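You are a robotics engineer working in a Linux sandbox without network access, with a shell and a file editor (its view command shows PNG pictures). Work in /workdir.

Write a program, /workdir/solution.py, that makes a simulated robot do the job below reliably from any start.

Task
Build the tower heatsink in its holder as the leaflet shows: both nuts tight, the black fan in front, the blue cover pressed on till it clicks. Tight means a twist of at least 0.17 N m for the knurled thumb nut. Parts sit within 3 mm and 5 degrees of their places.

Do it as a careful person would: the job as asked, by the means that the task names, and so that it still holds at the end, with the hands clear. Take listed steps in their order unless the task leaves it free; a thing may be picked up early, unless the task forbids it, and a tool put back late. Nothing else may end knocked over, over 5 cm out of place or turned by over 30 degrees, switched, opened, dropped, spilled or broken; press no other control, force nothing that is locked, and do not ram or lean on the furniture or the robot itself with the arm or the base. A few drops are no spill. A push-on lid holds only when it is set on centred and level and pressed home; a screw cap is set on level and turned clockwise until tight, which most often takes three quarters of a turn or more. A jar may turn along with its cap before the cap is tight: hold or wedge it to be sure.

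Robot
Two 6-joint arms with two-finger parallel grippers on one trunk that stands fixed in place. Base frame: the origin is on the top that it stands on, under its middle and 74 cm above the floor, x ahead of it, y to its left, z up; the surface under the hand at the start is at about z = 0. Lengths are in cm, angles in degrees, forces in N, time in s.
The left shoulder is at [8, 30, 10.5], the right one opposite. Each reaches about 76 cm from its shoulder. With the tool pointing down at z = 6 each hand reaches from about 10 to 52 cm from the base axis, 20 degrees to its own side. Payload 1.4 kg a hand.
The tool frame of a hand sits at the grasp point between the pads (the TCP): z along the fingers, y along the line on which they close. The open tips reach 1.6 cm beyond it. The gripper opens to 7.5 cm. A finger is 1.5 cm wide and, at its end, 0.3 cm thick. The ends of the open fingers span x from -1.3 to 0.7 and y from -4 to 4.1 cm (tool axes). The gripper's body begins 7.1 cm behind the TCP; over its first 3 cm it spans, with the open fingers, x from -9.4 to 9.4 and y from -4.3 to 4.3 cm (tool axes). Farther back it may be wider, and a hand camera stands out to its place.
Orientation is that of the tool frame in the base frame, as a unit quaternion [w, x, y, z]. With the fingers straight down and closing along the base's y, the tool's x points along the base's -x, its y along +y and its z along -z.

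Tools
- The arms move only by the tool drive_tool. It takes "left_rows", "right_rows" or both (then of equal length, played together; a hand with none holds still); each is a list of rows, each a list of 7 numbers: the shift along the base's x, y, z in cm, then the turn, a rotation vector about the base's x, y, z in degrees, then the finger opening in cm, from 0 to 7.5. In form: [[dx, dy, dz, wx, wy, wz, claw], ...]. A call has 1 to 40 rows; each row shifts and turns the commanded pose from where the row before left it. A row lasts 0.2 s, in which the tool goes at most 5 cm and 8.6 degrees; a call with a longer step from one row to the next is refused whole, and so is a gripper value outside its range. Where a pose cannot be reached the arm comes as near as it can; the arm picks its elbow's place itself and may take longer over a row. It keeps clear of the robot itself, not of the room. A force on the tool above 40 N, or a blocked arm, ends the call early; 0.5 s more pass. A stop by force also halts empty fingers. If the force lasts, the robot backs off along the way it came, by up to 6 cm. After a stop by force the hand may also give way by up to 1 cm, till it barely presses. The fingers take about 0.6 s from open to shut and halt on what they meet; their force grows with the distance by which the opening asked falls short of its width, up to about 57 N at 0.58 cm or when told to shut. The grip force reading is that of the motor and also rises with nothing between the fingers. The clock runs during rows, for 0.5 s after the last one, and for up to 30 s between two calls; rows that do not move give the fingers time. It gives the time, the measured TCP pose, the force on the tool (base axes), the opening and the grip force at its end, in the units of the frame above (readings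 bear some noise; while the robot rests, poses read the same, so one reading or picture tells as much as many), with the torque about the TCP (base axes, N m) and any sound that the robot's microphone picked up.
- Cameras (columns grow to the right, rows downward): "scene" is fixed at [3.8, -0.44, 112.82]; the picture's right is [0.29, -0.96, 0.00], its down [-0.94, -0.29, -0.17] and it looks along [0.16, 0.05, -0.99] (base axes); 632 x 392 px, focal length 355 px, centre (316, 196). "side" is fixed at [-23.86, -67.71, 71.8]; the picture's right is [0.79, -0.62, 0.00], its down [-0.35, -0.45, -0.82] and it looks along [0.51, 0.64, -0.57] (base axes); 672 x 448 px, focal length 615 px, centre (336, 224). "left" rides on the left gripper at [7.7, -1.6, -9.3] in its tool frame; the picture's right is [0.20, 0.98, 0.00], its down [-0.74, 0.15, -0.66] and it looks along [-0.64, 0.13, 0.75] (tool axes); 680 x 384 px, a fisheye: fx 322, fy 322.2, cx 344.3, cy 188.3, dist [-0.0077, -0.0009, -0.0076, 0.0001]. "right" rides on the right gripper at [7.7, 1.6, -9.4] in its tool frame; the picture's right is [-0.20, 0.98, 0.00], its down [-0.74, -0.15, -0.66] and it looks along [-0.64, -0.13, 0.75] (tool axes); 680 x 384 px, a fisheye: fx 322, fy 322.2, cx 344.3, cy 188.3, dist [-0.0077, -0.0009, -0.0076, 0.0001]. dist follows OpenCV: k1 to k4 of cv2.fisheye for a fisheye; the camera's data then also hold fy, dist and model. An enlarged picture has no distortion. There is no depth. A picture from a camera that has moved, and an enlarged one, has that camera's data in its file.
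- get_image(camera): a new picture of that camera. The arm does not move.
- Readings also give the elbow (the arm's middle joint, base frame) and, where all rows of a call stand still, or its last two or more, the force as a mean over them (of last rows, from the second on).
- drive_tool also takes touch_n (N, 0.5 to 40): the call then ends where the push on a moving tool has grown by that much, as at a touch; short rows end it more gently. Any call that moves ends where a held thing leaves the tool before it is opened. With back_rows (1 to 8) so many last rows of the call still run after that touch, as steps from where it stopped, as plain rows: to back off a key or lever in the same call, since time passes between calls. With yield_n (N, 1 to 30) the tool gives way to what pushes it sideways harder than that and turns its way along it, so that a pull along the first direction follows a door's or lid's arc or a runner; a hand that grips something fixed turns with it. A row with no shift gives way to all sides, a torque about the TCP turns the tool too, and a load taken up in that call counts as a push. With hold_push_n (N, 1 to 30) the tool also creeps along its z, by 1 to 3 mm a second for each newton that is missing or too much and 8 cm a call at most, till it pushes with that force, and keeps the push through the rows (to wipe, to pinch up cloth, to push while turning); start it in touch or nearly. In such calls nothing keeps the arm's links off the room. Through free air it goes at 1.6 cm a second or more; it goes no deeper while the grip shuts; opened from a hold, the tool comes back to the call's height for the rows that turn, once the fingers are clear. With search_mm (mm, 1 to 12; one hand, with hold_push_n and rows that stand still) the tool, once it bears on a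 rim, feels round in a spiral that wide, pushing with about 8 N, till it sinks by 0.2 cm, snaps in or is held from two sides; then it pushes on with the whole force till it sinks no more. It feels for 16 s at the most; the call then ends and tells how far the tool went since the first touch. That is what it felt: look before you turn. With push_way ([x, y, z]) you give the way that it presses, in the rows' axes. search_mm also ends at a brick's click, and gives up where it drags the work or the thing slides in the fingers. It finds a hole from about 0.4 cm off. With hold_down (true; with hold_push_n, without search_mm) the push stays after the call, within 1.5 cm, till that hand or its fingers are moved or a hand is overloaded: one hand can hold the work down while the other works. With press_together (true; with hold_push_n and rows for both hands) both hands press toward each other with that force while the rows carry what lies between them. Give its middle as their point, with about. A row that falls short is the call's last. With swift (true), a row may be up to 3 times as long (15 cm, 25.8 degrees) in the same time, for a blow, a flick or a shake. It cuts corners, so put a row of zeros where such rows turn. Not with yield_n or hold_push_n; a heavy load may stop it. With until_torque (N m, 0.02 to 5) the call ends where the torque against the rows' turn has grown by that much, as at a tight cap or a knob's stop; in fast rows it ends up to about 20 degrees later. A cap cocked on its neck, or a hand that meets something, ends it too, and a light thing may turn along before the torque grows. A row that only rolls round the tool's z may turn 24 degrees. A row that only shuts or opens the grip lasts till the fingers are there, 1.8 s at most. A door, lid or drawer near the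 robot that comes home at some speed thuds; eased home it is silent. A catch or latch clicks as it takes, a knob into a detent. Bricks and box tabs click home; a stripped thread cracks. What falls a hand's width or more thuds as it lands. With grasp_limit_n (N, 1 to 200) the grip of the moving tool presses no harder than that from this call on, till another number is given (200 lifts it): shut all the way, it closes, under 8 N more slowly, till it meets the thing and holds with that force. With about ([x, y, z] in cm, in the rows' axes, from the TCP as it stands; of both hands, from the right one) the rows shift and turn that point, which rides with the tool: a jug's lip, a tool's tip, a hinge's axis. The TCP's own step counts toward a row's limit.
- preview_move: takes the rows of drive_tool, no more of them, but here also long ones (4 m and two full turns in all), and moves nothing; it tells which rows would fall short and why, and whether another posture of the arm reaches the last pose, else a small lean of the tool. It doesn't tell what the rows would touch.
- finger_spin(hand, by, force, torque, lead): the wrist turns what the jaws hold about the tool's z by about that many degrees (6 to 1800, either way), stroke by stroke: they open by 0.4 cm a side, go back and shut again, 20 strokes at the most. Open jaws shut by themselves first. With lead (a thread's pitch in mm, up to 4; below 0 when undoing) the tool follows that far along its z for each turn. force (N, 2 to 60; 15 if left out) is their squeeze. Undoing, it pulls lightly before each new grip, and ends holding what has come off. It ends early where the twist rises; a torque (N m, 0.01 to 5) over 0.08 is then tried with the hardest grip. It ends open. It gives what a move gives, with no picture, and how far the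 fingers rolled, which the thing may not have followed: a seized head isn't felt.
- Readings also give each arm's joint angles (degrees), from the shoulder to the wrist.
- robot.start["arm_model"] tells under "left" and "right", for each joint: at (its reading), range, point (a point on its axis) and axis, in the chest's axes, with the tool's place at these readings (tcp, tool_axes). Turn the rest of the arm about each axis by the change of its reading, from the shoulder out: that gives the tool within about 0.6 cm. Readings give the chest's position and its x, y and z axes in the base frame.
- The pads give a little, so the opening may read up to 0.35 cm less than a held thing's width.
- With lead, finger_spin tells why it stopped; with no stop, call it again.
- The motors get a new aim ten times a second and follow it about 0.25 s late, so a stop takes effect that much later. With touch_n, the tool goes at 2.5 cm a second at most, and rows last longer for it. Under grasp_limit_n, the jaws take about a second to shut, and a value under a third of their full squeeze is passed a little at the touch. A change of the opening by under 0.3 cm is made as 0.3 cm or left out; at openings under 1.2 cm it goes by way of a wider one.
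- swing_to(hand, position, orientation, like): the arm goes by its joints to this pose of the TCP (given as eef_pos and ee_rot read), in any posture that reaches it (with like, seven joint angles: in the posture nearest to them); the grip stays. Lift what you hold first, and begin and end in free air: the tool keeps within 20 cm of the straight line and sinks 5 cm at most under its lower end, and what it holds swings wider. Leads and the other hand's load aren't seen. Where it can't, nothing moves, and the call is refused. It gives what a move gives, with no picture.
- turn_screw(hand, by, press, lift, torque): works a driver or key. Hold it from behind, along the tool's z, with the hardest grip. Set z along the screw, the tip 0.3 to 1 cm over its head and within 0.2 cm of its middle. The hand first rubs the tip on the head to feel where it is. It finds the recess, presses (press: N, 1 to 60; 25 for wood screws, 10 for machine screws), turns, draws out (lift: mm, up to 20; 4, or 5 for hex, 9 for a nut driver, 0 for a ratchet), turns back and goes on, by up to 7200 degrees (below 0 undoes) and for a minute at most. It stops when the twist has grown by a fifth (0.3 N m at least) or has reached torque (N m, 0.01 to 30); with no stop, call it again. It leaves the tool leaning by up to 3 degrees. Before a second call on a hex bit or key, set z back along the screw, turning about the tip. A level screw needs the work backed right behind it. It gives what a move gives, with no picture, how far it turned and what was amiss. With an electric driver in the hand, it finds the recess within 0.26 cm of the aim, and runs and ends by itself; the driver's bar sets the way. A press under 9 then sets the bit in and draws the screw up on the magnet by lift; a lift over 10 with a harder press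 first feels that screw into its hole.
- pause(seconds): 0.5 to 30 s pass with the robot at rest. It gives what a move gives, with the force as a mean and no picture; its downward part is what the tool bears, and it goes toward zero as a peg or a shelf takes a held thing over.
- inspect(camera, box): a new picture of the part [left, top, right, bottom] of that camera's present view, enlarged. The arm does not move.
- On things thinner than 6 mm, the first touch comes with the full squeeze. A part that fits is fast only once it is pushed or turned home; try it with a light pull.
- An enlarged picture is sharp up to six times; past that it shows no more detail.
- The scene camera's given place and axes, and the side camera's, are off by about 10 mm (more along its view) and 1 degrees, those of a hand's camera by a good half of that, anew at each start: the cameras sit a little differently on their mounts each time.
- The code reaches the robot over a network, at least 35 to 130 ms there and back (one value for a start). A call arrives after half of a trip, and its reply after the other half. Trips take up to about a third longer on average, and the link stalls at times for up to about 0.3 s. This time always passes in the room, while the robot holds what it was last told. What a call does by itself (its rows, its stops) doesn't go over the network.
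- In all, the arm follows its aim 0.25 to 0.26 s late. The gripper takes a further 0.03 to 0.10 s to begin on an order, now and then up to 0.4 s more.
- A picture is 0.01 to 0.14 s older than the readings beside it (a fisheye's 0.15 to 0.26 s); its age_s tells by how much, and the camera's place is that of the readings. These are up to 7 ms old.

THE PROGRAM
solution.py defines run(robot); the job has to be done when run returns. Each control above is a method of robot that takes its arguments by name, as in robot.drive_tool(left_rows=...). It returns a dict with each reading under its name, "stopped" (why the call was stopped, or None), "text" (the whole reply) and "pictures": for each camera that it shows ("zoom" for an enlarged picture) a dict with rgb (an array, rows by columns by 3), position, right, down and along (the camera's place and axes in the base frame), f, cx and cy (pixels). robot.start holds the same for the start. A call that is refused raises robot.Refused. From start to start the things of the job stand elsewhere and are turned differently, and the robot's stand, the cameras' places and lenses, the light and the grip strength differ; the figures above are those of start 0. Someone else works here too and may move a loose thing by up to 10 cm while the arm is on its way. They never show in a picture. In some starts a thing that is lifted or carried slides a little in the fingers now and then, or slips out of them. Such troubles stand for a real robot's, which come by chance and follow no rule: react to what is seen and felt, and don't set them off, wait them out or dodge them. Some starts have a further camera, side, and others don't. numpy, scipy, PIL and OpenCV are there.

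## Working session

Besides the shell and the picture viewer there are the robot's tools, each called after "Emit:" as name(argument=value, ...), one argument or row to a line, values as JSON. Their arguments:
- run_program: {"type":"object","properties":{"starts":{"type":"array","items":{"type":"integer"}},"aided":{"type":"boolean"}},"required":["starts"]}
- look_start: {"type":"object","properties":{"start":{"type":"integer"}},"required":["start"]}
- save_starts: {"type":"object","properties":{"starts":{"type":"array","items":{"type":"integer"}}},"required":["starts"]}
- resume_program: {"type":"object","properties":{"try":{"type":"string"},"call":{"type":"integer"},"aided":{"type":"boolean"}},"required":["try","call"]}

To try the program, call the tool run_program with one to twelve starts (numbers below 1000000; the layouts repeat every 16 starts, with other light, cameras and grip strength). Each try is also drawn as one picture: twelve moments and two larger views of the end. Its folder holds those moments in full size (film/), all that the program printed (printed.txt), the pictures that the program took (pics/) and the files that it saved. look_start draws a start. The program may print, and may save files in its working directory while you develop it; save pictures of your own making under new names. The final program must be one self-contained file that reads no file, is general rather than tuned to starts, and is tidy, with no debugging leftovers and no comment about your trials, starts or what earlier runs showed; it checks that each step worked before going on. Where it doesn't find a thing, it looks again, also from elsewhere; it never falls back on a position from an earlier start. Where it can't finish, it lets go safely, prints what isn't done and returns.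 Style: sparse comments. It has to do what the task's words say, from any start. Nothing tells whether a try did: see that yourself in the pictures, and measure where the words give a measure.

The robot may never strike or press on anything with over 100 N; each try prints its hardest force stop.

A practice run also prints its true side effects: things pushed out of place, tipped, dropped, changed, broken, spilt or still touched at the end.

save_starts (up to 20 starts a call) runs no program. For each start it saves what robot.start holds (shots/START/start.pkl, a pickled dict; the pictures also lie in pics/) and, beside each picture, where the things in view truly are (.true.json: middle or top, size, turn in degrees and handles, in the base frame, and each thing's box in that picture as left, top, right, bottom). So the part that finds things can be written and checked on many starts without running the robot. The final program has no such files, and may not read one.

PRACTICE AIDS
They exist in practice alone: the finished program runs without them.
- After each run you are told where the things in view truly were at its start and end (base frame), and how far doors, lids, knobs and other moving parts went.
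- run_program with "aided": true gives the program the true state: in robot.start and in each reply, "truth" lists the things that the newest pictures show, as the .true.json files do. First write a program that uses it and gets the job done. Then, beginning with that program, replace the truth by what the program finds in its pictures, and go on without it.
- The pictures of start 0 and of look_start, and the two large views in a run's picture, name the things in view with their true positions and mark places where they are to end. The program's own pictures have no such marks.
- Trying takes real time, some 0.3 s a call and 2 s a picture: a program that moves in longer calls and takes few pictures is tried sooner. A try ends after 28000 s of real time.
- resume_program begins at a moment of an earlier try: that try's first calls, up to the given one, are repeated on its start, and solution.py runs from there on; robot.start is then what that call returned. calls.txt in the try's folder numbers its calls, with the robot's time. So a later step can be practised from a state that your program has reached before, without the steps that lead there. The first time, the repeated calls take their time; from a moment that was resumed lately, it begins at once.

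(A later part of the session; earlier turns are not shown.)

```bash
cd /workdir; cat src/g_find.py src/h_bench.py
```

```text
# ---------------------------------------------------------------- finding things

# Colours as (log red/green, log blue/green).
HUES = dict(grey=(-0.03, 0), yellow=(0, -0.5), brown=(0.24, -0.35), copper=(0.5, -0.45), blue=(-0.5, 0.6))
ALIKE = ({"blue"}, {"black"}, {"grey", "white"}, {"copper", "brass"})


class Kind:
    """How a thing looks: its shape, its colour, points that show this colour, and the turn after which it repeats."""

    def __init__(self, shape, colour, patch, period, count=1, least=0.5):
        self.shape, self.colour, self.count, self.least = SHAPES[shape], colour, count, least
        self.lay(np.eye(4), patch.reshape(-1, 3), period)

    def lay(self, rest, patch, period):
        self.rest, self.patch, self.period = rest, patch, period
        self.yaws = np.arange(0, period, 8) if period > 0 else np.arange(period, 1 - period, 3)
        self.doubt = ON_TABLE if len(self.yaws) > 1 else spread((3, 3, 0, 0, 0, 0.4))
        corners = carry(rest, self.shape.corners)
        low, high = corners.min(0) - 0.5, corners.max(0) + 0.5
        ring = lattice((low[0], high[0]), (low[1], high[1]), (0, carry(rest, patch)[:, 2].max()), 7)
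        ring = carry(inv(rest), ring[((ring == low) | (ring == high))[:, :2].any(1)])
        self.ring = ring[self.shape.distance(ring, 9) < 1.5]

    def fallen(self, turn):
        other, corners = copy.copy(self), carry(pose(turn=turn), self.shape.corners)
        shift = -np.r_[(corners.min(0) + corners.max(0))[:2] / 2, corners[:, 2].min()]
        other.lay(pose(shift, turn), self.patch - 0.4 * Z, 360)
        return other


FAN_BODY = lattice((-1.5, 0.4), (-3.5, 3.5), (0.5, 7.5), 4)
KINDS = {
    "holder": Kind("holder", "yellow", lattice((-5.5, 7), (-6.5, 6.5), PLATE, 7), -12),
    "leaflet": Kind("leaflet", "white", lattice(0, (-20, 20), (1, 18), 8) @ [X, Y, (0.5, 0, 1)], -6, least=0.35),
    "carton": Kind("carton", "gold", lattice((-16, 16), (-8, 8), 9, 7), -3, 2, least=0.15),
    "rack": Kind("rack", "black", lattice((-5.6, 5.6), (-4.7, 4.7), RACK_PLATE, 7), -12, least=0.42),
    "cover": Kind("cover", "blue", lattice((-2, 2), (-3.2, 3.2), 1.4), 180),
    "base": Kind("base", "copper", lattice((-2.3, 2.3), (-1.4, 1.4), 1.0), 180),
    "nut": Kind("nut", "brass", lattice((-0.6, 0.6), (-0.6, 0.6), NUT_H, 4), 1, 2),
    "pack": Kind("pack", "grey", lattice((-2.2, 2.2), (-3.6, 3.6), PACK_H, 6), 180, 4),
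    "bar": Kind("bar", "grey", lattice((-4.8, 4.8), (-1, 1), 0.9, 6), 180),
    "black fan": Kind("fan", "black", FAN_BODY, 360, least=0.42),
    "white fan": Kind("fan", "white", FAN_BODY, 360),
    "pipe": Kind("pipe", "copper", lattice(0, 0, (4.5, 11), 12)[:, None] + [LEG_Y * Y, -LEG_Y * Y], 0, 0),
}
ON_SIDE, ON_BACK, ON_FRONT, ON_HEAD = (90, 0, 0), (0, 90, 0), (0, -90, 0), (180, 0, 0)
FALLS = {"base": (ON_SIDE, (129, 0, 0)), "pipe": (ON_BACK,), "bar": (ON_SIDE, ON_HEAD), "nut": (ON_SIDE, ON_HEAD),
         "pack": (ON_SIDE, ON_BACK), "cover": (ON_SIDE, ON_BACK, ON_HEAD),
         "black fan": (ON_FRONT, ON_BACK, ON_HEAD), "white fan": (ON_FRONT, ON_BACK, ON_HEAD)}
# The ways in which a part can rest on the table; the further back, the more it takes to stand it up.
RESTS = {name: [KINDS[name]] * (name != "pipe") + [KINDS[name].fallen(turn) for turn in turns]
         for name, turns in FALLS.items()}


def chroma(rgb):
    logs = np.log(cv2.GaussianBlur(rgb.astype(np.float32), (0, 0), 1) + 10)
    return logs[..., ::2] - logs[..., 1:2]


def table_hue(view):
    values = view.sample(chroma(view.rgb), view.project(lattice((10, 45), (-35, 35), 0, 60)))
    counts, a, b = np.histogram2d(*values.T, 30, [(-2, 1), (-2, 1)])
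    i, j = np.unravel_index(counts.argmax(), counts.shape)
    return np.median(values[norm(values - (a[i], b[j])) < 0.25], 0)


def paint(view, colour, table):
    """For each pixel, how far it has the colour."""
    if not view.paints:
        hue = chroma(view.rgb)
        nearest = norm(hue[:, :, None] - np.float32([table, *HUES.values()])).argmin(2)
        maps = {name: nearest == k for k, name in enumerate(("table", *HUES))}
        green = view.rgb[..., 1]
        level = np.median(green[maps["table"]]) if maps["table"].mean() > 0.03 else 130
        maps["black"] = (maps["grey"] | (green < 0.22 * level)) & (green < 0.55 * level)
        maps["white"] = maps["grey"] & (green > 0.6 * level)
        maps["copper"] |= maps["brown"] | (view.rgb.min(2) > 215) & (green > 245)
        maps["gold"] = maps["yellow"] | maps["copper"]
        maps["brass"] = maps["copper"] + maps["yellow"] * np.clip(-0.8 - 2.5 * hue[..., 1], 0.3, 1)
        view.paints = {name: np.minimum(m, view.rgb.any(2)).astype(np.float32) for name, m in maps.items()}
    return view.paints[colour]


def from_above(views, low, high, grain=0.11):
    """Joins views from one camera into one that looks straight down on a part of the table."""
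    eye = views[0].camera.T[:3, 3]
    x, y = np.meshgrid(*(np.arange(b - grain / 2, a, -grain) for a, b in zip(low, high)), indexing="ij")
    rgb, best = np.zeros(x.shape + (3,), np.float32), np.zeros(x.shape)
    for view in views:
        u = view.project(np.dstack([x, y, 0 * x]))
        inside, colours = view.inside(u, 1), view.sample(view.rgb, u).astype(np.float32)
        shared = inside & (best > 0)
        if shared.sum() > 500:
            colours *= np.median((rgb[shared] + 1) / (colours[shared] + 1), 0)
        merit = inside * (np.minimum(u, view.size - u).min(-1) + 1) * view.f[0] ** 4
        rgb[merit > best] = colours[merit > best]
        best = np.maximum(best, merit)
    cy, cx = (np.array(high) - eye[:2]) / grain
    return View(dict(rgb=np.clip(rgb, 0, 255).astype(np.uint8), position=eye, right=-Y, down=-X, along=-Z,
                     f=eye[2] / grain, cx=cx, cy=cy))


def showing(view, P, others):
    """Which of these points the view shows."""
    eye, seen = view.camera.T[:3, 3], view.inside(view.project(P))
    for shape, T in [(b.shape, b.T) for b in others] + [(s, view.camera.T @ T) for s, T in view.screens]:
        seen &= ~shape.hides(carry(inv(T), eye), carry(inv(T), P))
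    return seen


def likeness(view, kind, T, shifts, table, blur=1, others=()):
    """How well colour and edges match a thing at pose T, for each shift."""
    body, colours = Body(kind.shape, T), paint(view, kind.colour, table)
    trace = Trace(view, body, others)
    patch, ring = carry(T, kind.patch), carry(T, kind.ring)
    eye = carry(inv(T), view.camera.T[:3, 3])
    ring = ring[showing(view, ring, others) & ~kind.shape.hides(eye, eye + 1.5 * (kind.ring - eye), 0.15)]
    patch = patch[showing(view, patch, others)]
    if min(len(trace.P), len(patch), len(ring)) < 6:
        return np.zeros(len(shifts)), np.zeros(len(shifts))
    inner, outer = (view.sample(colours, view.project(P + shifts[:, None])).mean(1) for P in (patch, ring))
    some = slice(None, None, len(trace.P) // 120 + 1)
    c = view.contrast(view.project(trace.world[some] + shifts[:, None]), trace.normal[some], blur)
    return inner - outer, (c ** 2 / (c ** 2 + 20 ** 2)) @ trace.weight[some] / trace.weight[some].sum()


def disc(radius, step):
    span = np.arange(-(radius // step), radius // step + 1) * step
    return np.array([(a, b, 0) for a in span for b in span if a * a + b * b <= radius ** 2])


def hunt(view, kind, T, radius, table, yaws=None, others=()):
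    """Bodies that stand within radius of T and match the picture, with their scores; the best first."""
    middle = (T @ inv(kind.rest))[:3, 3]
    pixels = view.pixels(middle)
    step = max(2.5 / pixels, radius / 11)
    shifts, blur = disc(radius, step), int(np.clip(0.5 * step * pixels, 1, 6))
    yaws = kind.yaws if yaws is None else np.array(yaws)
    poses = [swivelled(T, middle, yaw * Z) for yaw in yaws]
    scores = np.array([sum(likeness(view, kind, turned, shifts, table, blur, others)) for turned in poses])
    found, best = [], scores.max()
    while len(found) < 4 and scores.max() > max(0.5, best - 0.25):
        k, i = np.unravel_index(scores.argmax(), scores.shape)
        scores[np.ix_(abs(wrap(yaws - yaws[k], max(kind.period, 180))) < 20, norm(shifts - shifts[i]) < 1 + step)] = 0
        found.append(Body(kind.shape, pose(shifts[i]) @ poses[k], kind.doubt))
    doubt, view.camera.doubt = view.camera.doubt, None
    for body in found:
        fit([view], [body], 1.5 * step + 0.15, others)
        body.kind = kind
        body.score = rating([view], body, table, others)
    view.camera.doubt = doubt
    return sorted(found, key=lambda b: -b.score)


def rating(views, body, table, others):
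    colour = np.mean([likeness(view, body.kind, body.T, np.zeros((1, 3)), table, 1, others)[0][0] for view in views])
    return np.sqrt(max(colour, 0) * agreement(views, body, others))


def search(view, kinds, low, high, table, known=(), count=1, beneath=()):
    """The best matches of a thing between two corners of the table; of the known things it may lie on those beneath."""
    kind, rivals = kinds[0], [b for b in known if b not in beneath]
    middle, size = carry(kind.rest, kind.patch.mean(0)), np.sort(np.ptp(kind.patch, axis=0))[1:]
    x, y = np.meshgrid(*(np.arange(a, b, 0.3) for a, b in zip(low, high)), indexing="ij")
    P = np.dstack([x, y, 0 * x + middle[2]])
    colours = view.sample(paint(view, kind.colour, table), view.project(P))
    eye = view.camera.T[:3, 3]
    for body in rivals:
        rays = eye + 1.3 * (P[colours > 0] - eye)
        colours[colours > 0] *= ~body.shape.hides(carry(inv(body.T), eye), carry(inv(body.T), rays), 0.3)
    core, rim = (cv2.GaussianBlur(colours, (0, 0), k * np.sqrt(size.prod())) for k in (0.85, 2.5))
    heat, found, radius = core - rim, [], 0.35 * size.max() + 1.2
    for _ in range(count + 9):
        at = np.unravel_index(heat.argmax(), heat.shape)
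        if heat[at] < (0.1 if kind.count else 0.04) or sum(b.score > kind.least + 0.15 for b in found) >= count:
            break
        heat[np.hypot(x - x[at], y - y[at]) < radius] = 0
        T = flat(x[at] - middle[0] * (kind.period < 0), y[at])
        T[2, 3] = PLATE * any(b.gaps(carry(T, [[0.4 * Z]]), np.zeros(1)) < 0 for b in beneath)
        found += [b for k in kinds for b in hunt(view, k, T @ k.rest, radius, table, others=known)[:1]
                  if not known or showing(view, carry(b.T, k.patch), known).mean() > 0.45]
        found.sort(key=lambda b: -b.score)
        found = [b for k, b in enumerate(found) if not any(overlap(b, c) for c in [*found[:k], *rivals])]
    return [b for b in found[:count] if b.score > kind.least]


def overlap(a, b):
    return any((p.shape.distance(carry(inv(p.T) @ q.T, 0.8 * q.shape.skin + [0, 0, 0.05]), 1) < 0).any()
               for p, q in ((a, b), (b, a)))

# ---------------------------------------------------------------- the bench and what stands on it

PARKED = np.r_[-90.0, FOLDED, 90, 0]
BENCH = (6, -70), (74, 58)
FIXTURES = ("holder", "leaflet", "carton", "rack")
SURE = 0.1
SEEN_FROM_AFAR, LEANING = spread((0.6, 0.6, 0, 0, 0, 2)), spread((0.5, 0.5, 0.7, 7, 7, 4))


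def make_robot_stand():
    s = Shape(2.0)
    s.rod((0, 0, 0), (0, 0, 3.3), 5.3)
    s.rod((0, 0, 3), (0, 0, 8), 3.8)
    s.rod((0, 0, 5), (-16, 0, 58), 2.6)
    for side in SIDES:
        s.box((2.3, 9.5), (side * 20, side * 40), (0, 1.2))
        s.rod((6, side * 30, 0), (6, side * 30, 14), 5.5)
    return s.done()


class Bench:
    """Knows where things are, and finds them again."""

    def __init__(self, robot):
        self.robot = robot
        self.top = Body(make_block((-60, 90), (-90, 90), (-9, -0.5)), np.eye(4))
        self.things, self.built, self.walls = [], [], [self.top]
        self.stand = Body(make_robot_stand(), np.eye(4))
        self.arms = self.left, self.right = [Arm(robot, side, self.obstacles) for side in ("left", "right")]
        self.left.other, self.right.other = self.right, self.left
        self.scene_fix, self.table = np.eye(4), None

    def obstacles(self):
        return [*self.things, *self.built, *self.walls, self.stand]

    def named(self, name):
        return [b for b in self.things if b.name == name]

    def add(self, name, body, doubt=SEEN_FROM_AFAR):
        body.name, body.kind = name, getattr(body, "kind", KINDS[name])
        body.expect(body.T, doubt)
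        self.things.append(body)
        return body

    def park(self, arm):
        """Tells whether the arm had to move."""
        out = norm(arm.q - PARKED) > 10
        if out:
            arm.swing(PARKED)
        return out

    def overview(self, low=BENCH[0], high=BENCH[1]):
        wide = View(self.robot.get_image(camera="scene")["pictures"]["scene"])
        views = [wide]
        spans = [np.linspace(a, b, 2 * int((b - a) / 45 + 1) + 1)[1::2] for a, b in zip(low, high)]
        for x, y in itertools.product(*spans):
            middle = carry(inv(self.scene_fix), (x, y, 0))
            half = np.minimum(wide.pixels(middle) * 26 * wide.size / wide.size[1], wide.size / 2)
            u = np.clip(wide.project(middle), half, wide.size - half)
            box = [int(v) for v in (*(u - half), *(u + half))]
            views.append(View(self.robot.inspect(camera="scene", box=box)["pictures"]["zoom"]))
        view = from_above(views, np.subtract(low, 6), np.add(high, 6))
        view.camera.expect(self.scene_fix @ view.told)
        return view

    def survey(self):
        for arm in self.arms:
            arm.line(tool_at(arm.T[:3, 3] + [-1, 0, 8], yaw_of(arm.T @ tool_at((0, 0, 0))), 22), 2)
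            folded = np.r_[arm.q[0], PARKED[1:]]
            if arm.follow(np.vstack([arm.between(arm.aim, folded, 3.8), arm.between(folded, PARKED, 3.8)])):
                raise Trouble(f"the {arm.side} arm can't get out of the view")
        view = self.overview()
        self.table = table_hue(view)
        for name, kind in KINDS.items():
            for body in search(view, [kind], *BENCH, self.table, self.things, kind.count) if kind.count else ():
                note('survey', name, body.score)
                if name in FIXTURES or body.score > kind.least + SURE:
                    self.add(name, body, ON_TABLE)
        if not (self.named("holder") and self.named("rack")):
            raise Trouble("the holder or the rack isn't in sight")
        view.camera.expect(view.told, spread((0.3, 0.3, 2, 0.7, 0.7, 0.1)))
        fit([view], self.things, 0.5)
        self.scene_fix = view.camera.T @ inv(view.told)
        for body in self.things:
            body.expect(body.T, SEEN_FROM_AFAR)
        (self.holder,) = self.named("holder")
        self.holder.expect(self.holder.T)
        self.things.remove(self.holder)
        self.built.append(self.holder)
        back = flat(self.holder.T[0, 3], 0)
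        self.walls += [Body(make_block(x, (-90, 90), z), back) for x, z in (((34.5, 60), (0, 90)), ((19, 60), (39, 90)))]
        for rack in self.named("rack"):
            for x in (-RACK_PITCH, 0, RACK_PITCH):
                self.add("pipe", Body(SHAPES["pipe"], rack.T @ pose((x, 0, RACK_PLATE))))

    def viewpoints(self, arm, target, distance, yaws, pitches, lowest=15):
        """Tool poses from which the arm's camera looks at a point, with their postures and how free these are."""
        bearing = np.degrees(np.arctan2(*(target - arm.chain.points[0])[1::-1]))
        T = np.array([tool_at(target, bearing + yaw, pitch) for yaw in yaws for pitch in pitches])
        T = T @ pose(-arm.mount[:3, 3] - distance * arm.mount[:3, 2])
        T[:, 2, 3] = np.maximum(T[:, 2, 3], lowest)
        q, room = arm.solve(T)
        free = np.minimum(arm.clearance(q), room / 2)
        return T[free > 2.5], q[free > 2.5]

    def calibrate(self, arm):
        """Teaches an arm its errors from views of the holder that differ as much as they can."""
        mounted, good, target = arm.fit_mount(), 0, carry(self.holder.T, (0, 0, 1))
        q = np.vstack([self.viewpoints(arm, target, far, range(-60, 61, 15), range(-15, 40, 10))[1] for far in (22, 30)])
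        apart = np.full(len(q), np.inf)
        for k in range(min(len(q), 10)):
            goal = q[apart.argmax() if k else norm(q - q.mean(0)).argmin()]
            apart = np.minimum(apart, norm(q - goal))
            arm.swing(goal)
            mounted = mounted or arm.fit_mount()
            good += mounted and self.fix(arm, arm.look()) > 0.3
            if good == 5:
                return
        if good < 3:
            raise Trouble(f"the {arm.side} camera doesn't make out the holder")

    def fix(self, arm, views):
        """Places a hand's camera by the holder and what is built in it; returns the agreement."""
        camera = views[0].camera
        A = lever(self.holder.T[:3, 3] - camera.T[:3, 3])[:3]
        blur = np.sqrt(np.trace(A @ camera.doubt @ A.T))
        if blur > 0.45:
            found = hunt(views[0], KINDS["holder"], self.holder.T, 2 * blur + 1, self.table)
            if not found:
                snap('nofix', views, self.built)
                return 0.0
            camera.T = self.holder.T @ inv(found[0].T) @ camera.T
            fit(views, self.built, 1.0, self.things)
        fit(views, self.built, 0.3, self.things)
        share = agreement(views, self.holder, self.built + self.things)
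        note('fix', arm.side, blur, share, gap(camera.T, camera.prior))
        snap('fix', views, self.built)
        if share > 0.3:
            arm.learn(camera)
            self.stand.T = pose([*self.right.errors[9:11], 0])
        return share

    def find(self, name):
        """Looks for one more thing of a kind: from above, then all over the bench with the hands' cameras."""
        kind, known = KINDS[name], self.things + self.built
        beneath = [b for b in known if b.name not in ("leaflet", "carton")
                   and not any({KINDS[b.name].colour, kind.colour} <= colours for colours in ALIKE)]

        def views():
            yield self.overview(), *BENCH
            if any([self.park(arm) for arm in self.arms]):
                yield self.overview(), *BENCH
            for arm, rows in ((self.right, (-35, -15)), (self.left, (25, 5))):
                for point in [np.array([x, y, 0]) for y in rows for x in (52, 33, 14)]:
                    q = self.viewpoints(arm, point, 30, range(-45, 46, 15), range(-20, 41, 10))[1]
                    if len(q):
                        self.park(arm.other)
                        arm.swing(q[norm(q - q.mean(0)).argmin()])
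                        yield arm.look()[0], point[:2] - 16, point[:2] + 16

        doubted = []
        for view, low, high in views():
            for _ in range(3):
                found = search(view, RESTS[name], low, high, self.table, known + doubted, 1, beneath)
                note('find', name, *[(b.score, b.T[:2, 3]) for b in found])
                if not found:
                    break
                self.examine(self.add(name, found[0]))
                if found[0].score > kind.least + SURE:
                    return found[0]
                doubted.append(self.things.pop())
        if not any(b.score > kind.least - SURE for b in doubted):
            raise Lost(f"the {name} is nowhere to be seen")
        return self.add(name, max(doubted, key=lambda b: b.score))

    def find_again(self, body):
        self.things.remove(body)
        found = self.find(body.name)
        self.things[self.things.index(found)] = body
        vars(body).update(vars(found))

    def around(self, body, reach=22):
        return [b for b in self.things + self.built if b is not body and norm(b.T[:3, 3] - body.T[:3, 3]) < reach]

    def examine(self, body):
        """Looks closely, from two sides, at how a part lies that may have fallen over or may lean on something."""
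        middle, others, views, found = body.middle(), self.around(body), [], []
        arm, T, q = max(((a, *self.viewpoints(a, middle, 22, range(-90, 91, 15), range(-30, 31, 10)))
                         for a in self.arms), key=lambda v: len(v[1]))
        if not len(q):
            return
        eyes = (T @ arm.mount)[:, :3, 3]
        first = eyes[:, 2].argmax()
        self.park(arm.other)
        for k in (first, abs(norm(eyes - eyes[first]) - 16).argmin()):
            arm.swing(q[k])
            views += arm.look()
        views[0].camera.doubt = None
        floor = carry(body.T, body.shape.corners)[:, 2].min()
        for kind in RESTS[body.name]:
            T = flat(*middle[:2], floor if floor < 1 else 0) @ kind.rest
            for best in hunt(views[0], kind, T, 1.5 + 0.2 * norm(body.shape.high - body.shape.low), self.table, None, others)[:2]:
                for yaw in range(0, kind.period, 90) or (0,):
                    guess = copy.copy(best)
                    guess.expect(swivelled(best.T, best.middle(), yaw * Z), kind.doubt)
                    found += [self.try_out(views, guess, others)]
        for guess in sorted(found, key=lambda b: -b.score)[:3]:
            guess = copy.copy(guess)
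            A = lever(guess.T[:3, 3] - guess.middle())
            guess.expect(guess.T, A @ LEANING @ A.T)
            found += [self.try_out(views, guess, others, widely=True)]
        best = max(found, key=lambda b: b.score, default=None)
        note('examine', body.name, *['%d:%.2f' % (RESTS[body.name].index(b.kind), b.score) for b in sorted(found, key=lambda b: -b.score)[:8]])
        body.score = best.score if best else 0
        if body.score > 0.35:
            body.kind = best.kind
            body.expect(best.T, SEEN_FROM_AFAR)
        snap('examine', views, [body], others)

    def try_out(self, views, guess, others, widely=False):
        for view in views:
            view.camera.T = view.camera.prior
        if widely:
            fit_widely(views, guess, guess, others, 0.5)
        else:
            fit(views, [guess], 0.5, others)
        guess.score = rating(views, guess, self.table, others) - 0.04 * widely
        return guess

    def study(self, arm, body):
        """Measures a loose thing from where the hand stands; tells whether it is there."""
        views, kind, others = arm.look(), body.kind, self.around(body)
        turns = len(kind.yaws) > 1
        found = hunt(views[0], kind, body.T, 1.6, self.table, (-8, 0, 8) if turns else None, others)[:1]
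        score = found[0].score if found else 0
        if kind.count and score < 0.7:
            found = [b for b in hunt(views[0], kind, body.T, 11, self.table, None, others)
                     if b.score > max(score + 0.05, 0.5) and not any(overlap(b, c) for c in others)] or found
        note('study', body.name, score, *[x for b in found for x in (b.score, gap(b.T, body.T))])
        coloured = found and found[0].score > 0.42
        if coloured and norm(gap(found[0].T, body.T) * [1, 1, 1, 0, 0, 0.2]) > 2:
            body.expect(found[0].T, kind.doubt)
        elif not turns:
            body.expect(body.T, kind.doubt / 25)
        if coloured:
            body.T = found[0].T
        fit(views, [body], 0.3, others)
        # In glare the colour may be missing, but then the lines have to agree all the better.
        if not coloured and agreement(views, body, others) < 0.6:
            body.T = body.prior
            snap('lost', views, [body], others)
            return False
        snap('study', views, [body], others)
        arm.learn(views[0].camera)
        seen = arm.T @ arm.mount @ inv(views[0].camera.T) @ body.T
        body.expect(nudge(body.prior, gap(seen, body.prior) * [1, 1, 0, 0, 0, 1]), SEEN_FROM_AFAR)
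        return True
```

```bash
cd /workdir; cat src/i_hands.py
```

```text
# ---------------------------------------------------------------- taking and setting down

FIRM, SLID = (0.12, 0.07, 0.12, 0.6, 0.8, 0.7), (0.3, 0.12, 0.3, 2, 5, 2)
# How far a part may move in its place.
PLAY = {"base": (0.04, 0.04, 0.01, 0.1, 0.1, 0.6), "pipe": (0.03, 0.03, 0.02, 0.5, 0.8, 0.4),
        "bar": (0.06, 0.06, 0.02, 0.3, 0.2, 0.8), "nut": (0.06, 0.06, 0.05, 1, 1, 1),
        "pack": (0.08, 0.08, 0.04, 0.3, 0.3, 0.7), "black fan": (0.1, 0.1, 0.05, 0.5, 0.5, 1),
        "white fan": (0.1, 0.1, 0.05, 0.5, 0.5, 1), "cover": (0.1, 0.1, 0.1, 1, 1, 1)}


class Grasp:
    """Where the finger tips go in a part's frame, how wide the part is there, and how the fingers come to it."""

    def __init__(self, tips, yaw, pitch, width, opening, come, merit=1.0):
        T = tool_at((0, 0, 0), yaw, pitch)
        corners = carry(T, [(FINGER[0, k], 0, TIP) for k in (1, 2)])
        self.T = pose(tips - np.r_[corners[:, :2].mean(0), corners[:, 2].min()]) @ T
        self.before = pose(come) @ self.T
        self.yaw, self.pitch, self.width, self.opening, self.merit = yaw, pitch, width, opening, merit
        self.span, self.shut = (0, 0), self

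    def moved(self, T):
        other = copy.copy(self)
        other.T, other.before = T @ self.T, T @ self.before
        return other

    def askew(self, angle):
        """This grasp with the hand turned against the part, which comes into line as the fingers shut."""
        other = self.moved(swivelled(np.eye(4), self.T[:3, 3], angle * Z))
        other.opening, other.merit = min(self.opening + 0.05 * abs(angle), OPEN), self.merit * (0.7 - 0.01 * abs(angle))
        return other


def leaning(tips, yaw, pitches, width, opening, come, merit=1.0):
    """Grasps that differ in pitch; the first is the best."""
    return [Grasp(tips, yaw, pitch, width, opening, come, merit - 0.005 * abs(pitch - pitches[0])) for pitch in pitches]


def any_lean(tips, yaw, width, opening, height, merit=1.0):
    return leaning(tips, yaw, (20, *range(-20, 20, 5), *range(25, 51, 5)), width, opening, height * Z, merit)


def shifted(tips, way, *details):
    """Grasps at the middle of two faces, and less good ones to both sides of it."""
    return [g for k in (0, -1, 1) for g in any_lean(np.add(tips, k * way), *details, 1 - 0.3 * abs(k))]


CARRYING = {
    "base": shifted((0, 0, 0.2), 1.5 * X, 0, 3.58, 5.4, 2.5) + any_lean((0, 0, 0.5), 90, 5.2, 5.9, 3.4, 0.8),
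    "bar": shifted((0, 0, 0.2), 3 * X, 0, 2.8, 4.6, 2.6) + any_lean((0, 0, 0.95), 90, 4.4, 6, 2, 0.7),
    "nut": any_lean((0, 0, 0.35), 0, 2 * NUT_R, 3.8, 2.2),
    "pack": shifted((0, 0, 0.3), 2 * Y, 90, 5.2, 7, 2.7),
    "cover": shifted((0, 0, 0.2), 1.8 * Y, 90, 4.8, 6.6, 2.3),
}
CARRYING["black fan"] = CARRYING["white fan"] = [
    g for yaw in (90, -90) for g in shifted((-0.6, 0, 5.6), 1.8 * Y, yaw, 2.51, 4.4, 3.5)]
ASKEW = {name: [g.askew(side * angle) for g in grasps for side in SIDES for angle in (10, 20, 30, 40)
                if g.width / np.cos(np.radians(angle)) + 3 * np.tan(np.radians(angle)) < 7.2]
         for name, grasps in CARRYING.items() if name != "nut"}


def when_lying(turn, tips, yaw, width, opening, pitches=range(-40, 51, 5)):
    """Grasps from above for a part that lies turned; the tips' place is given in the part's frame."""
    grasps = [Grasp((0, 0, 0), yaw + back, pitch, width, opening, Z).moved(pose(tips, np.negative(turn)))
              for back in (0, 180) for pitch in pitches]
    for grasp in grasps:
        grasp.before, grasp.shut = grasp.T @ pose(-2.5 * Z), grasp
    return grasps


def from_below(grasp, slant):
    """A grasp for a fan on its rails: one finger slides under its edge at a slant, the other one comes down on it."""
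    under = grasp.T[:3, 3] + TIP * grasp.T[:3, 2] + grasp.opening / 2 * X
    other = grasp.moved(pose((1.3 - under[0]) * X) @ swivelled(np.eye(4), under, slant * np.cross(grasp.T[:3, 2], X)))
    other.before, other.merit = pose(-3 * grasp.T[:3, 2]) @ other.T, 1.2 - 0.01 * slant
    return other


FAN_ENDS = [g for turn, z in (((0, 0, 0), 6.7), (ON_HEAD, 1.3))
            for g in when_lying(turn, (-0.55, 0, z), 90, 2.51, 4.4, range(-30, 31, 15))]
RIGHTING = {
    "base": when_lying(ON_SIDE, (0.75, 0.3, 0.55), 0, 1.1, 2.6, (-15, 0, 15)),
    "pipe": when_lying(ON_BACK, (PIPE_R, 0, 4), 0, 2 * (LEG_Y + PIPE_R), OPEN),
    "bar": when_lying(ON_SIDE, (0, -0.2, 0.9), 0, 1.8, 3.4) + when_lying(ON_HEAD, (3.3, 0, 1.2), 0, 2.8, 4.6),
    "nut": when_lying(ON_SIDE, (0, -0.3, 0.62), 0, NUT_H, 2.8, (0,)) + when_lying(ON_HEAD, (0, 0, 1.05), 0, 2 * NUT_R, 3.8),
    "pack": when_lying(ON_SIDE, (0, 2.2, 1), 90, 5.2, 7) + when_lying(ON_BACK, (-1, 0, 1), 90, PACK_H, 3.6),
    "cover": when_lying(ON_SIDE, (0, 1.8, 0.7), 90, 4.8, 6.6) + when_lying(ON_BACK, (-0.8, 0, 0.7), 90, 1.4, 3)
    + when_lying(ON_HEAD, (0, 2.4, 1.15), 90, 4.8, 6.6),
}
RIGHTING["black fan"] = RIGHTING["white fan"] = [
    *(g for side in SIDES for g in when_lying(ON_FRONT, (0.9, side * 4.19, 5.5), 0, 0.58, 2)),
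    *FAN_ENDS, *(from_below(g, slant) for g in FAN_ENDS for slant in (20, 30))]
LIFT = {name: 5 if name == "pipe" else 3.5 for name in PLAY}


def turns_of(body):
    period = KINDS[body.name].period
    return [flat(0, 0, 0, yaw) for yaw in np.arange(0, 360, 18 if period == 1 else period or 360)]


def headroom(T, opening):
    """How high the lowest point of a hand is at each of these poses."""
    balls = hand_balls(round(opening, 1), 0)
    return (carry(T, balls[:, :3])[..., 2] - balls[:, 3]).min(-1)


def releases(body, rest, grasp):
    """Poses in which a part can be let go so that it comes to this rest, each with its pose after that."""
    found = []
    for T in rest.rest @ turns_of(body):
        lean, corners = unit((T @ grasp.T)[:3, 2] * [1, 1, 0]), carry(T, body.shape.corners)
        balance = np.degrees(np.arctan2((corners @ lean).max(), corners[:, 2].max() / 2))
        for angle in np.arange(0, max(balance - 20, 1), 5):
            tilted = pose(turn=angle * np.cross(Z, lean)) @ T
            part, hand = carry(tilted, body.shape.corners)[:, 2].min(), headroom(tilted @ grasp.T, grasp.opening) + 0.05
            if hand - 0.01 * angle > part - 0.03 * angle:
                found.append((angle, raised(tilted, -min(part, hand - 0.01 * angle)), T))
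    found.sort(key=lambda f: f[0])
    return [f[1:] for f in found if f[0] in (found[0][0], 15 * (found[0][0] > 0) + found[0][0])][:2]


class Hands(Bench):
    def freedom(self, arm, body, places, grasps):
        """For each place of a body and each grasp: above 0 where the arm can come to it and lift it."""
        T, before = (np.reshape([[place @ getattr(g, key) for g in grasps] for place in places], (-1, 4, 4))
                     for key in ("T", "before"))
        q, free = np.zeros((len(T), 6)), np.zeros(len(T))
        openings = np.tile([g.opening for g in grasps], len(places))
        for opening in set(openings):
            ok = openings == opening
            free[ok] = headroom(T[ok], opening) > -0.1
            for poses in (T, before, raised(T, LIFT[body.name])):
                ok &= free > 0
                if ok.any():
                    q[ok], room = arm.solve(poses[ok], None if poses is T else q[ok])
                    free[ok] = np.minimum(free[ok], (room - ROOM) / 12)
                ok &= free > 0
                if ok.any():
                    free[ok] = np.minimum(free[ok], arm.clearance(q[ok], opening, [body, self.top], other=False) - 0.25)
        return np.maximum(free.reshape(len(places), -1), 0) * [g.merit for g in grasps]

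    def options(self, arm, body, grasps):
        """Ways to take a body where it stands, as (freedom, arm, grasp, pose of the body); the best first."""
        places = [body.T @ turn for turn in turns_of(body)]
        free = self.freedom(arm, body, places, grasps)
        return sorted(((free[i, k], arm, grasps[k], places[i]) for i, k in np.argwhere(free)), key=lambda o: -o[0])

    def spots(self, body, rest, away):
        """Free places on the table that lie at least so far away from the holder, the handier ones first."""
        P = lattice((14, 44), (-42, 30), 0.3, 23)
        P = P[(norm(P - self.holder.T[:3, 3]) > away) & (norm((P - body.middle())[:, :2]) > 2.5)]
        size = norm(carry(rest, body.shape.frame)[:, :2]).max()
        room = np.min([b.shape.distance(carry(inv(b.T), P), 12) for b in self.obstacles()
                       if b not in (body, self.top)], 0) - size
        order = np.argsort(norm(P - (24, -2, 0)) - 4 * np.minimum(room, 4))
        return P[order][room[order] > 1.2] * [1, 1, 0]

    def best_spot(self, body, carrier, grasp, release, rest, arm, grasps, away):
        """Where a carrier can best leave a body for the arm to take it, with the merit of that place."""
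        best, turns = (0, None), turns_of(body)[::3 if body.name == "nut" else 1]
        spots = self.spots(body, rest, away)[:96]
        for k in range(0, len(spots), 8):
            places = np.array([flat(*p, yaw) for p in spots[k:k + 8] for yaw in range(0, 360, 30)])
            free = self.freedom(carrier, body, places @ release, [grasp])[:, 0] / grasp.merit
            places, free = places[free > 0], free[free > 0]
            if len(places):
                then = np.max([self.freedom(arm, body, places @ rest @ turn, grasps).max(1) for turn in turns], 0)
                merit = np.minimum(then, free + 0.2) + free / (20 + k / 8)
                best = max(best, (merit.max(), places[merit.argmax()]), key=lambda b: b[0])
            if best[0] > 0.6:
                break
        return best

    def relay(self, body, arm, grasps, away=0):
        """Moves a body to where the arm can take it with one of the grasps, or at least to a handier place or rest."""
        rests, upright = RESTS[body.name], body.kind is KINDS[body.name]
        choice = CARRYING.get(body.name, grasps) if upright else RIGHTING[body.name]
        ways = [o for a in self.arms for o in self.options(a, body, choice)]
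        if upright and max([o[0] for o in ways], default=0) < 0.3:
            ways += [o for a in self.arms for o in self.options(a, body, ASKEW.get(body.name, choice))]
        ways.sort(key=lambda o: -o[0])
        for k, rest in enumerate(rests[:1 if upright else rests.index(body.kind) + 1]):
            onward = [g for g in RIGHTING[body.name] if any(releases(body, r, g.shut) for r in rests[:k])]
            tried, plans = set(), []
            for free, carrier, grasp, place in ways:
                sort = carrier, grasp.yaw, grasp.pitch // 20
                for release, T in releases(body, rest, grasp.shut) if len(tried) < 5 and sort not in tried else ():
                    tried.add(sort)
                    taker = (carrier, onward) if onward else (arm, grasps)
                    merit, spot = self.best_spot(body, carrier, grasp.shut, release, T, *taker, away)
                    plans += [(merit * free, carrier, grasp, place, spot @ release, spot @ T)] if merit else []
                if plans and max(p[0] for p in plans) > 0.4 * free:
                    break
            if plans:
                merit, carrier, grasp, place, release, T = max(plans, key=lambda p: p[0])
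                note('relay', body.name, carrier.side, merit, k, release[:3, 3], turn_of(release), grasp is grasp.shut, grasp.yaw, grasp.pitch)
                if self.pick(carrier, body, grasp, place):
                    body.kind, body.home = rest, (release, T)
                    self.set_down(carrier, release, T)
                    if not upright:
                        self.examine(body)
                return
        raise Trouble(f"no hand can take the {body.name}")

    def set_down(self, arm, release, T):
        """Lets the held body go at one pose, from which it comes to rest at the other."""
        level = np.allclose(release, T, atol=0.01)
        arm.go(raised(release, 2.5) @ inv(arm.grip), 0.3)
        self.lower(arm, release, beyond=1.0 * level, within=0.8)
        body = self.let_go(arm)
        self.add(body.name, body).expect(nudge(T, gap(body.T, release) * [1, 1, 0, 0, 0, 1]), SEEN_FROM_AFAR)
        if level:
            self.study(arm, body)

    def fetch(self, body, arm, grasps):
        misses = 0
        for _ in range(12):
            ways = self.options(arm, body, grasps) if body.kind is KINDS[body.name] or body.name == "pipe" else []
            if not ways or misses >= 2 and body.name != "pipe":
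                self.relay(body, arm, grasps)
                misses = 0
            elif self.pick(arm, body, *ways[0][2:]):
                return
            else:
                misses += 1
        raise Lost(f"the {body.name} can't be taken")

    def back_off(self, arm, T):
        """A pose behind T from which the camera has a wider view of what the hand would hold at T."""
        back = -(T @ arm.mount)[:3, 2]
        poses = np.array([pose(a * back + b * Z) @ T for a, b in ((7, 3), (5, 4), (3, 5), (2, 3), (0, 3), (0, 0))])
        q, room = arm.solve(poses)
        return poses[np.minimum(np.minimum(arm.clearance(q), room - ROOM), 2).argmax()]

    def pick(self, arm, body, grasp, place):
        """Tells whether the body hangs in the fingers."""
        body.expect(place, body.doubt)
        self.park(arm.other)
        arm.go(self.back_off(arm, place @ grasp.before), 1)
        arm.jaws(grasp.opening)
        for step in range(4):
            place = body.T
            if step:
                arm.go(place @ grasp.before, 0.2)
            if not self.study(arm, body):
                if step:
                    arm.go(self.back_off(arm, place @ grasp.before), 1)
                if not (step and self.study(arm, body)):
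                    self.find_again(body)
                return False
            if self.freedom(arm, body, [body.T], [grasp]).max() == 0:
                return False
            if step and norm(gap(body.T, place)[:3]) < 0.5:
                break
        if not self.take(arm, body, grasp):
            return False
        self.things.remove(body)
        body.home = body.T, body.T
        arm.line(raised(body.T @ grasp.T, LIFT[body.name]), 0.8)
        self.check_grip(arm, arm.look())
        if body.kind is RESTS[body.name][0] and grasp is grasp.shut and norm(gap(arm.grip, inv(grasp.T))[:3]) > 0.6:
            self.set_down(arm, *body.home)
        return arm.held is body

    def take(self, arm, body, grasp):
        T = body.T @ grasp.T
        arm.settle(body.T @ grasp.before, 0.15)
        arm.line(T, 0.5, touch_n=12)
        arm.settle(T, 0.2, 2)
        note('grasp miss', gap(T, arm.T))
        arm.jaws(0)
        note('width', arm.opening, grasp.width)
        if not max(grasp.width - 0.6, 0.2) < arm.opening < grasp.width + (0.25 if grasp is grasp.shut else 1.6):
            arm.jaws(grasp.opening)
            arm.line(body.T @ grasp.before)
            return False
        arm.held, arm.grasp, arm.grip = body, grasp.shut, inv(grasp.shut.T) @ grasp.T @ inv(arm.T) @ body.T
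        arm.grip[1, 3] = inv(grasp.shut.T)[1, 3]
        arm.first_grip = arm.grip
        return True

    def check_grip(self, arm, views):
        """Measures how the held body sits in the fingers."""
        body, camera, others = arm.held, views[0].camera, self.around(arm.held)
        tool = camera.T @ inv(arm.mount)
        doubt, camera.doubt = camera.doubt, None
        body.expect(tool @ arm.first_grip, spread(FIRM, tool) * (4 if body.name == "pipe" else 1))
        fit(views, [body], 0.2, others)
        firm, arm.grip = agreement(views, body, others), inv(tool) @ body.T
        body.expect(raised(tool @ arm.first_grip, -0.3), spread(SLID, tool) + spread((0, 0, 0.7, 0, 0, 0)))
        slid = fit_widely(views, body, body, others)
        note('grip', body.name, firm, gap(arm.grip, arm.first_grip), slid, gap(inv(tool) @ body.T, arm.first_grip))
        if slid > max(firm + 0.08, 0.3):
            note('SLID')
            arm.grip = arm.first_grip = inv(tool) @ body.T
        camera.doubt, body.T = doubt, tool @ arm.grip
        snap('grip', views, [body], others)
        for view in views:
            view.screens = [*view.screens[:1], (body.shape, inv(camera.T) @ body.T)]

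    def sight(self, arm, focus):
        views = arm.look()
        arm.zoom(views, focus)
        self.check_grip(arm, views)
        return self.fix(arm, views)

    def bring_watcher(self, arm, target):
        found = [self.viewpoints(arm.other, target, far, range(-45, 46, 15), range(0, 61, 10)) for far in (21, 25)]
        T, q = (np.concatenate(part) for part in zip(*found))
        if not len(q):
            raise Trouble(f"the {arm.other.side} camera finds no place to watch from")
        aim = (T @ arm.other.mount)[:, :3, 2]
        best = norm(aim - unit([0.6, -1, -0.35])).argmin()
        note('watchers', len(q), aim[best])
        arm.other.jaws(OPEN)
        arm.other.swing(q[best])

    def watch(self, arm, focus):
        """Measures with the other hand's camera where the held body is."""
        views, body = arm.other.look(), arm.held
        arm.other.zoom(views, focus)
        camera = views[0].camera
        for view in views:
            view.screens = [*view.screens, (make_fingers(round(arm.opening, 1)), inv(camera.T) @ arm.T)]
        body.expect(arm.load, spread((0.25, 0.25, 0.25, 1, 1, 1)))
        self.things.append(body)
        self.fix(arm.other, views)
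        self.things.remove(body)
        doubt, camera.doubt = camera.doubt, None
        fit_widely(views[1:], body, body, self.built)
        camera.doubt = doubt
        fit(views, [*self.built, body], 0.1, self.things)
        share = agreement(views, body, self.built)
        note('watch', share, gap(body.T, body.prior), np.sqrt(np.diag(body.rest)))
        snap('watch', views, [*self.built, body])
        arm.grip = inv(arm.T) @ body.T
        return share

    def align(self, arm, goal, height, focus, within=0.1):
        """Brings the held body over its goal, by sight; goal gives a pose by the newest measures."""
        for _ in range(3):
            arm.settle(raised(goal(), height) @ inv(arm.grip), within, 3)
            share = self.sight(arm, focus)
            miss = gap(raised(goal(), height), arm.load)
            note('align', share, miss, truly(self, arm.held))
            if max(norm(miss[:2]), norm(miss[3:]) / 8) < within + 0.15:
                break

    def feed(self, arm, goal, mouth, focus):
        """Feels the held body past the rim that it meets at the height mouth over its goal."""
        for _ in range(4):
            self.align(arm, goal, mouth + 0.5, focus)
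            T, shift = goal(), np.array([0, 0, mouth - 0.5])
            arm.alight(raised(T, mouth + 0.2), 0.08)
            for k in range(9):
                arm.line(pose(shift) @ T @ inv(arm.grip), 0.15)
                miss = gap(arm.load, T)
                note('feed', shift, miss - [0, 0, mouth, 0, 0, 0], arm.force)
                if miss[2] < mouth - 0.22:
                    return
                shift[:2] = np.clip(shift[:2] + 0.07 * spiral(k) - miss[:2], -0.6, 0.6)
            arm.line(raised(T, mouth + 0.5) @ inv(arm.grip), 0.3)
        raise Trouble(f"the {arm.held.name} doesn't go in")

    def lower(self, arm, T, force=8, beyond=0.4, within=0.3):
        """Lowers the held body till it bears on its place."""
        aim = T
        for k in range(9):
            stopped = arm.line(raised(aim, -beyond) @ inv(arm.grip), 0.3, touch_n=force + k)
            miss = gap(arm.load, T)
            note('lower', bool(stopped), miss, arm.force)
            if miss[2] < within + 0.2 * max(k - 4, 0):
                return
            aim = pose((*spiral(k) * 0.11, 0)) @ T
            arm.line(raised(aim, miss[2] + 0.3) @ inv(arm.grip), 0.3)
            self.check_grip(arm, arm.look())
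            arm.settle(raised(aim, gap(arm.load, T)[2]) @ inv(arm.grip), 0.07, 2)
        raise Trouble(f"the {arm.held.name} sticks on its way down")

    def let_go(self, arm):
        body, grasp = arm.held, arm.grasp
        body.expect(arm.load)
        arm.held = None
        arm.jaws(grasp.opening)
        arm.line(body.T @ grasp.before @ inv(grasp.T) @ inv(body.T) @ arm.T, 0.8)
        return body

    def seated(self, arm, body, T):
        """Looks whether a part that was let go in the holder is in its place; else it is left as it was seen."""
        views = arm.look()
        body.expect(T, spread((0.2, 0.2, 0.3, 2, 2, 2)))
        arm.zoom(views, body.corners())
        fit(views, [*self.built, body], 0.3, self.things)
        near, close = agreement(views, body, self.built), body.T
        views[0].camera.doubt = None
        body.expect(raised(T, 0.4), spread((0.35, 0.35, 0.7, 5, 5, 4)))
        body.score = fit_widely(views, body, body, self.built)
        if body.score < near + 0.06:
            body.score, body.T = near, close
        miss = gap(body.T, T)
        note('seated', body.name, near, body.score, miss, truly(self, body))
        snap('seated', views, [*self.built, body])
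        least = 0.45 if body.name == "pipe" else 0.33
        return body.score > least and norm(miss[:2]) < 0.36 and abs(miss[2]) < 0.27 and norm(miss[3:]) < 5
```

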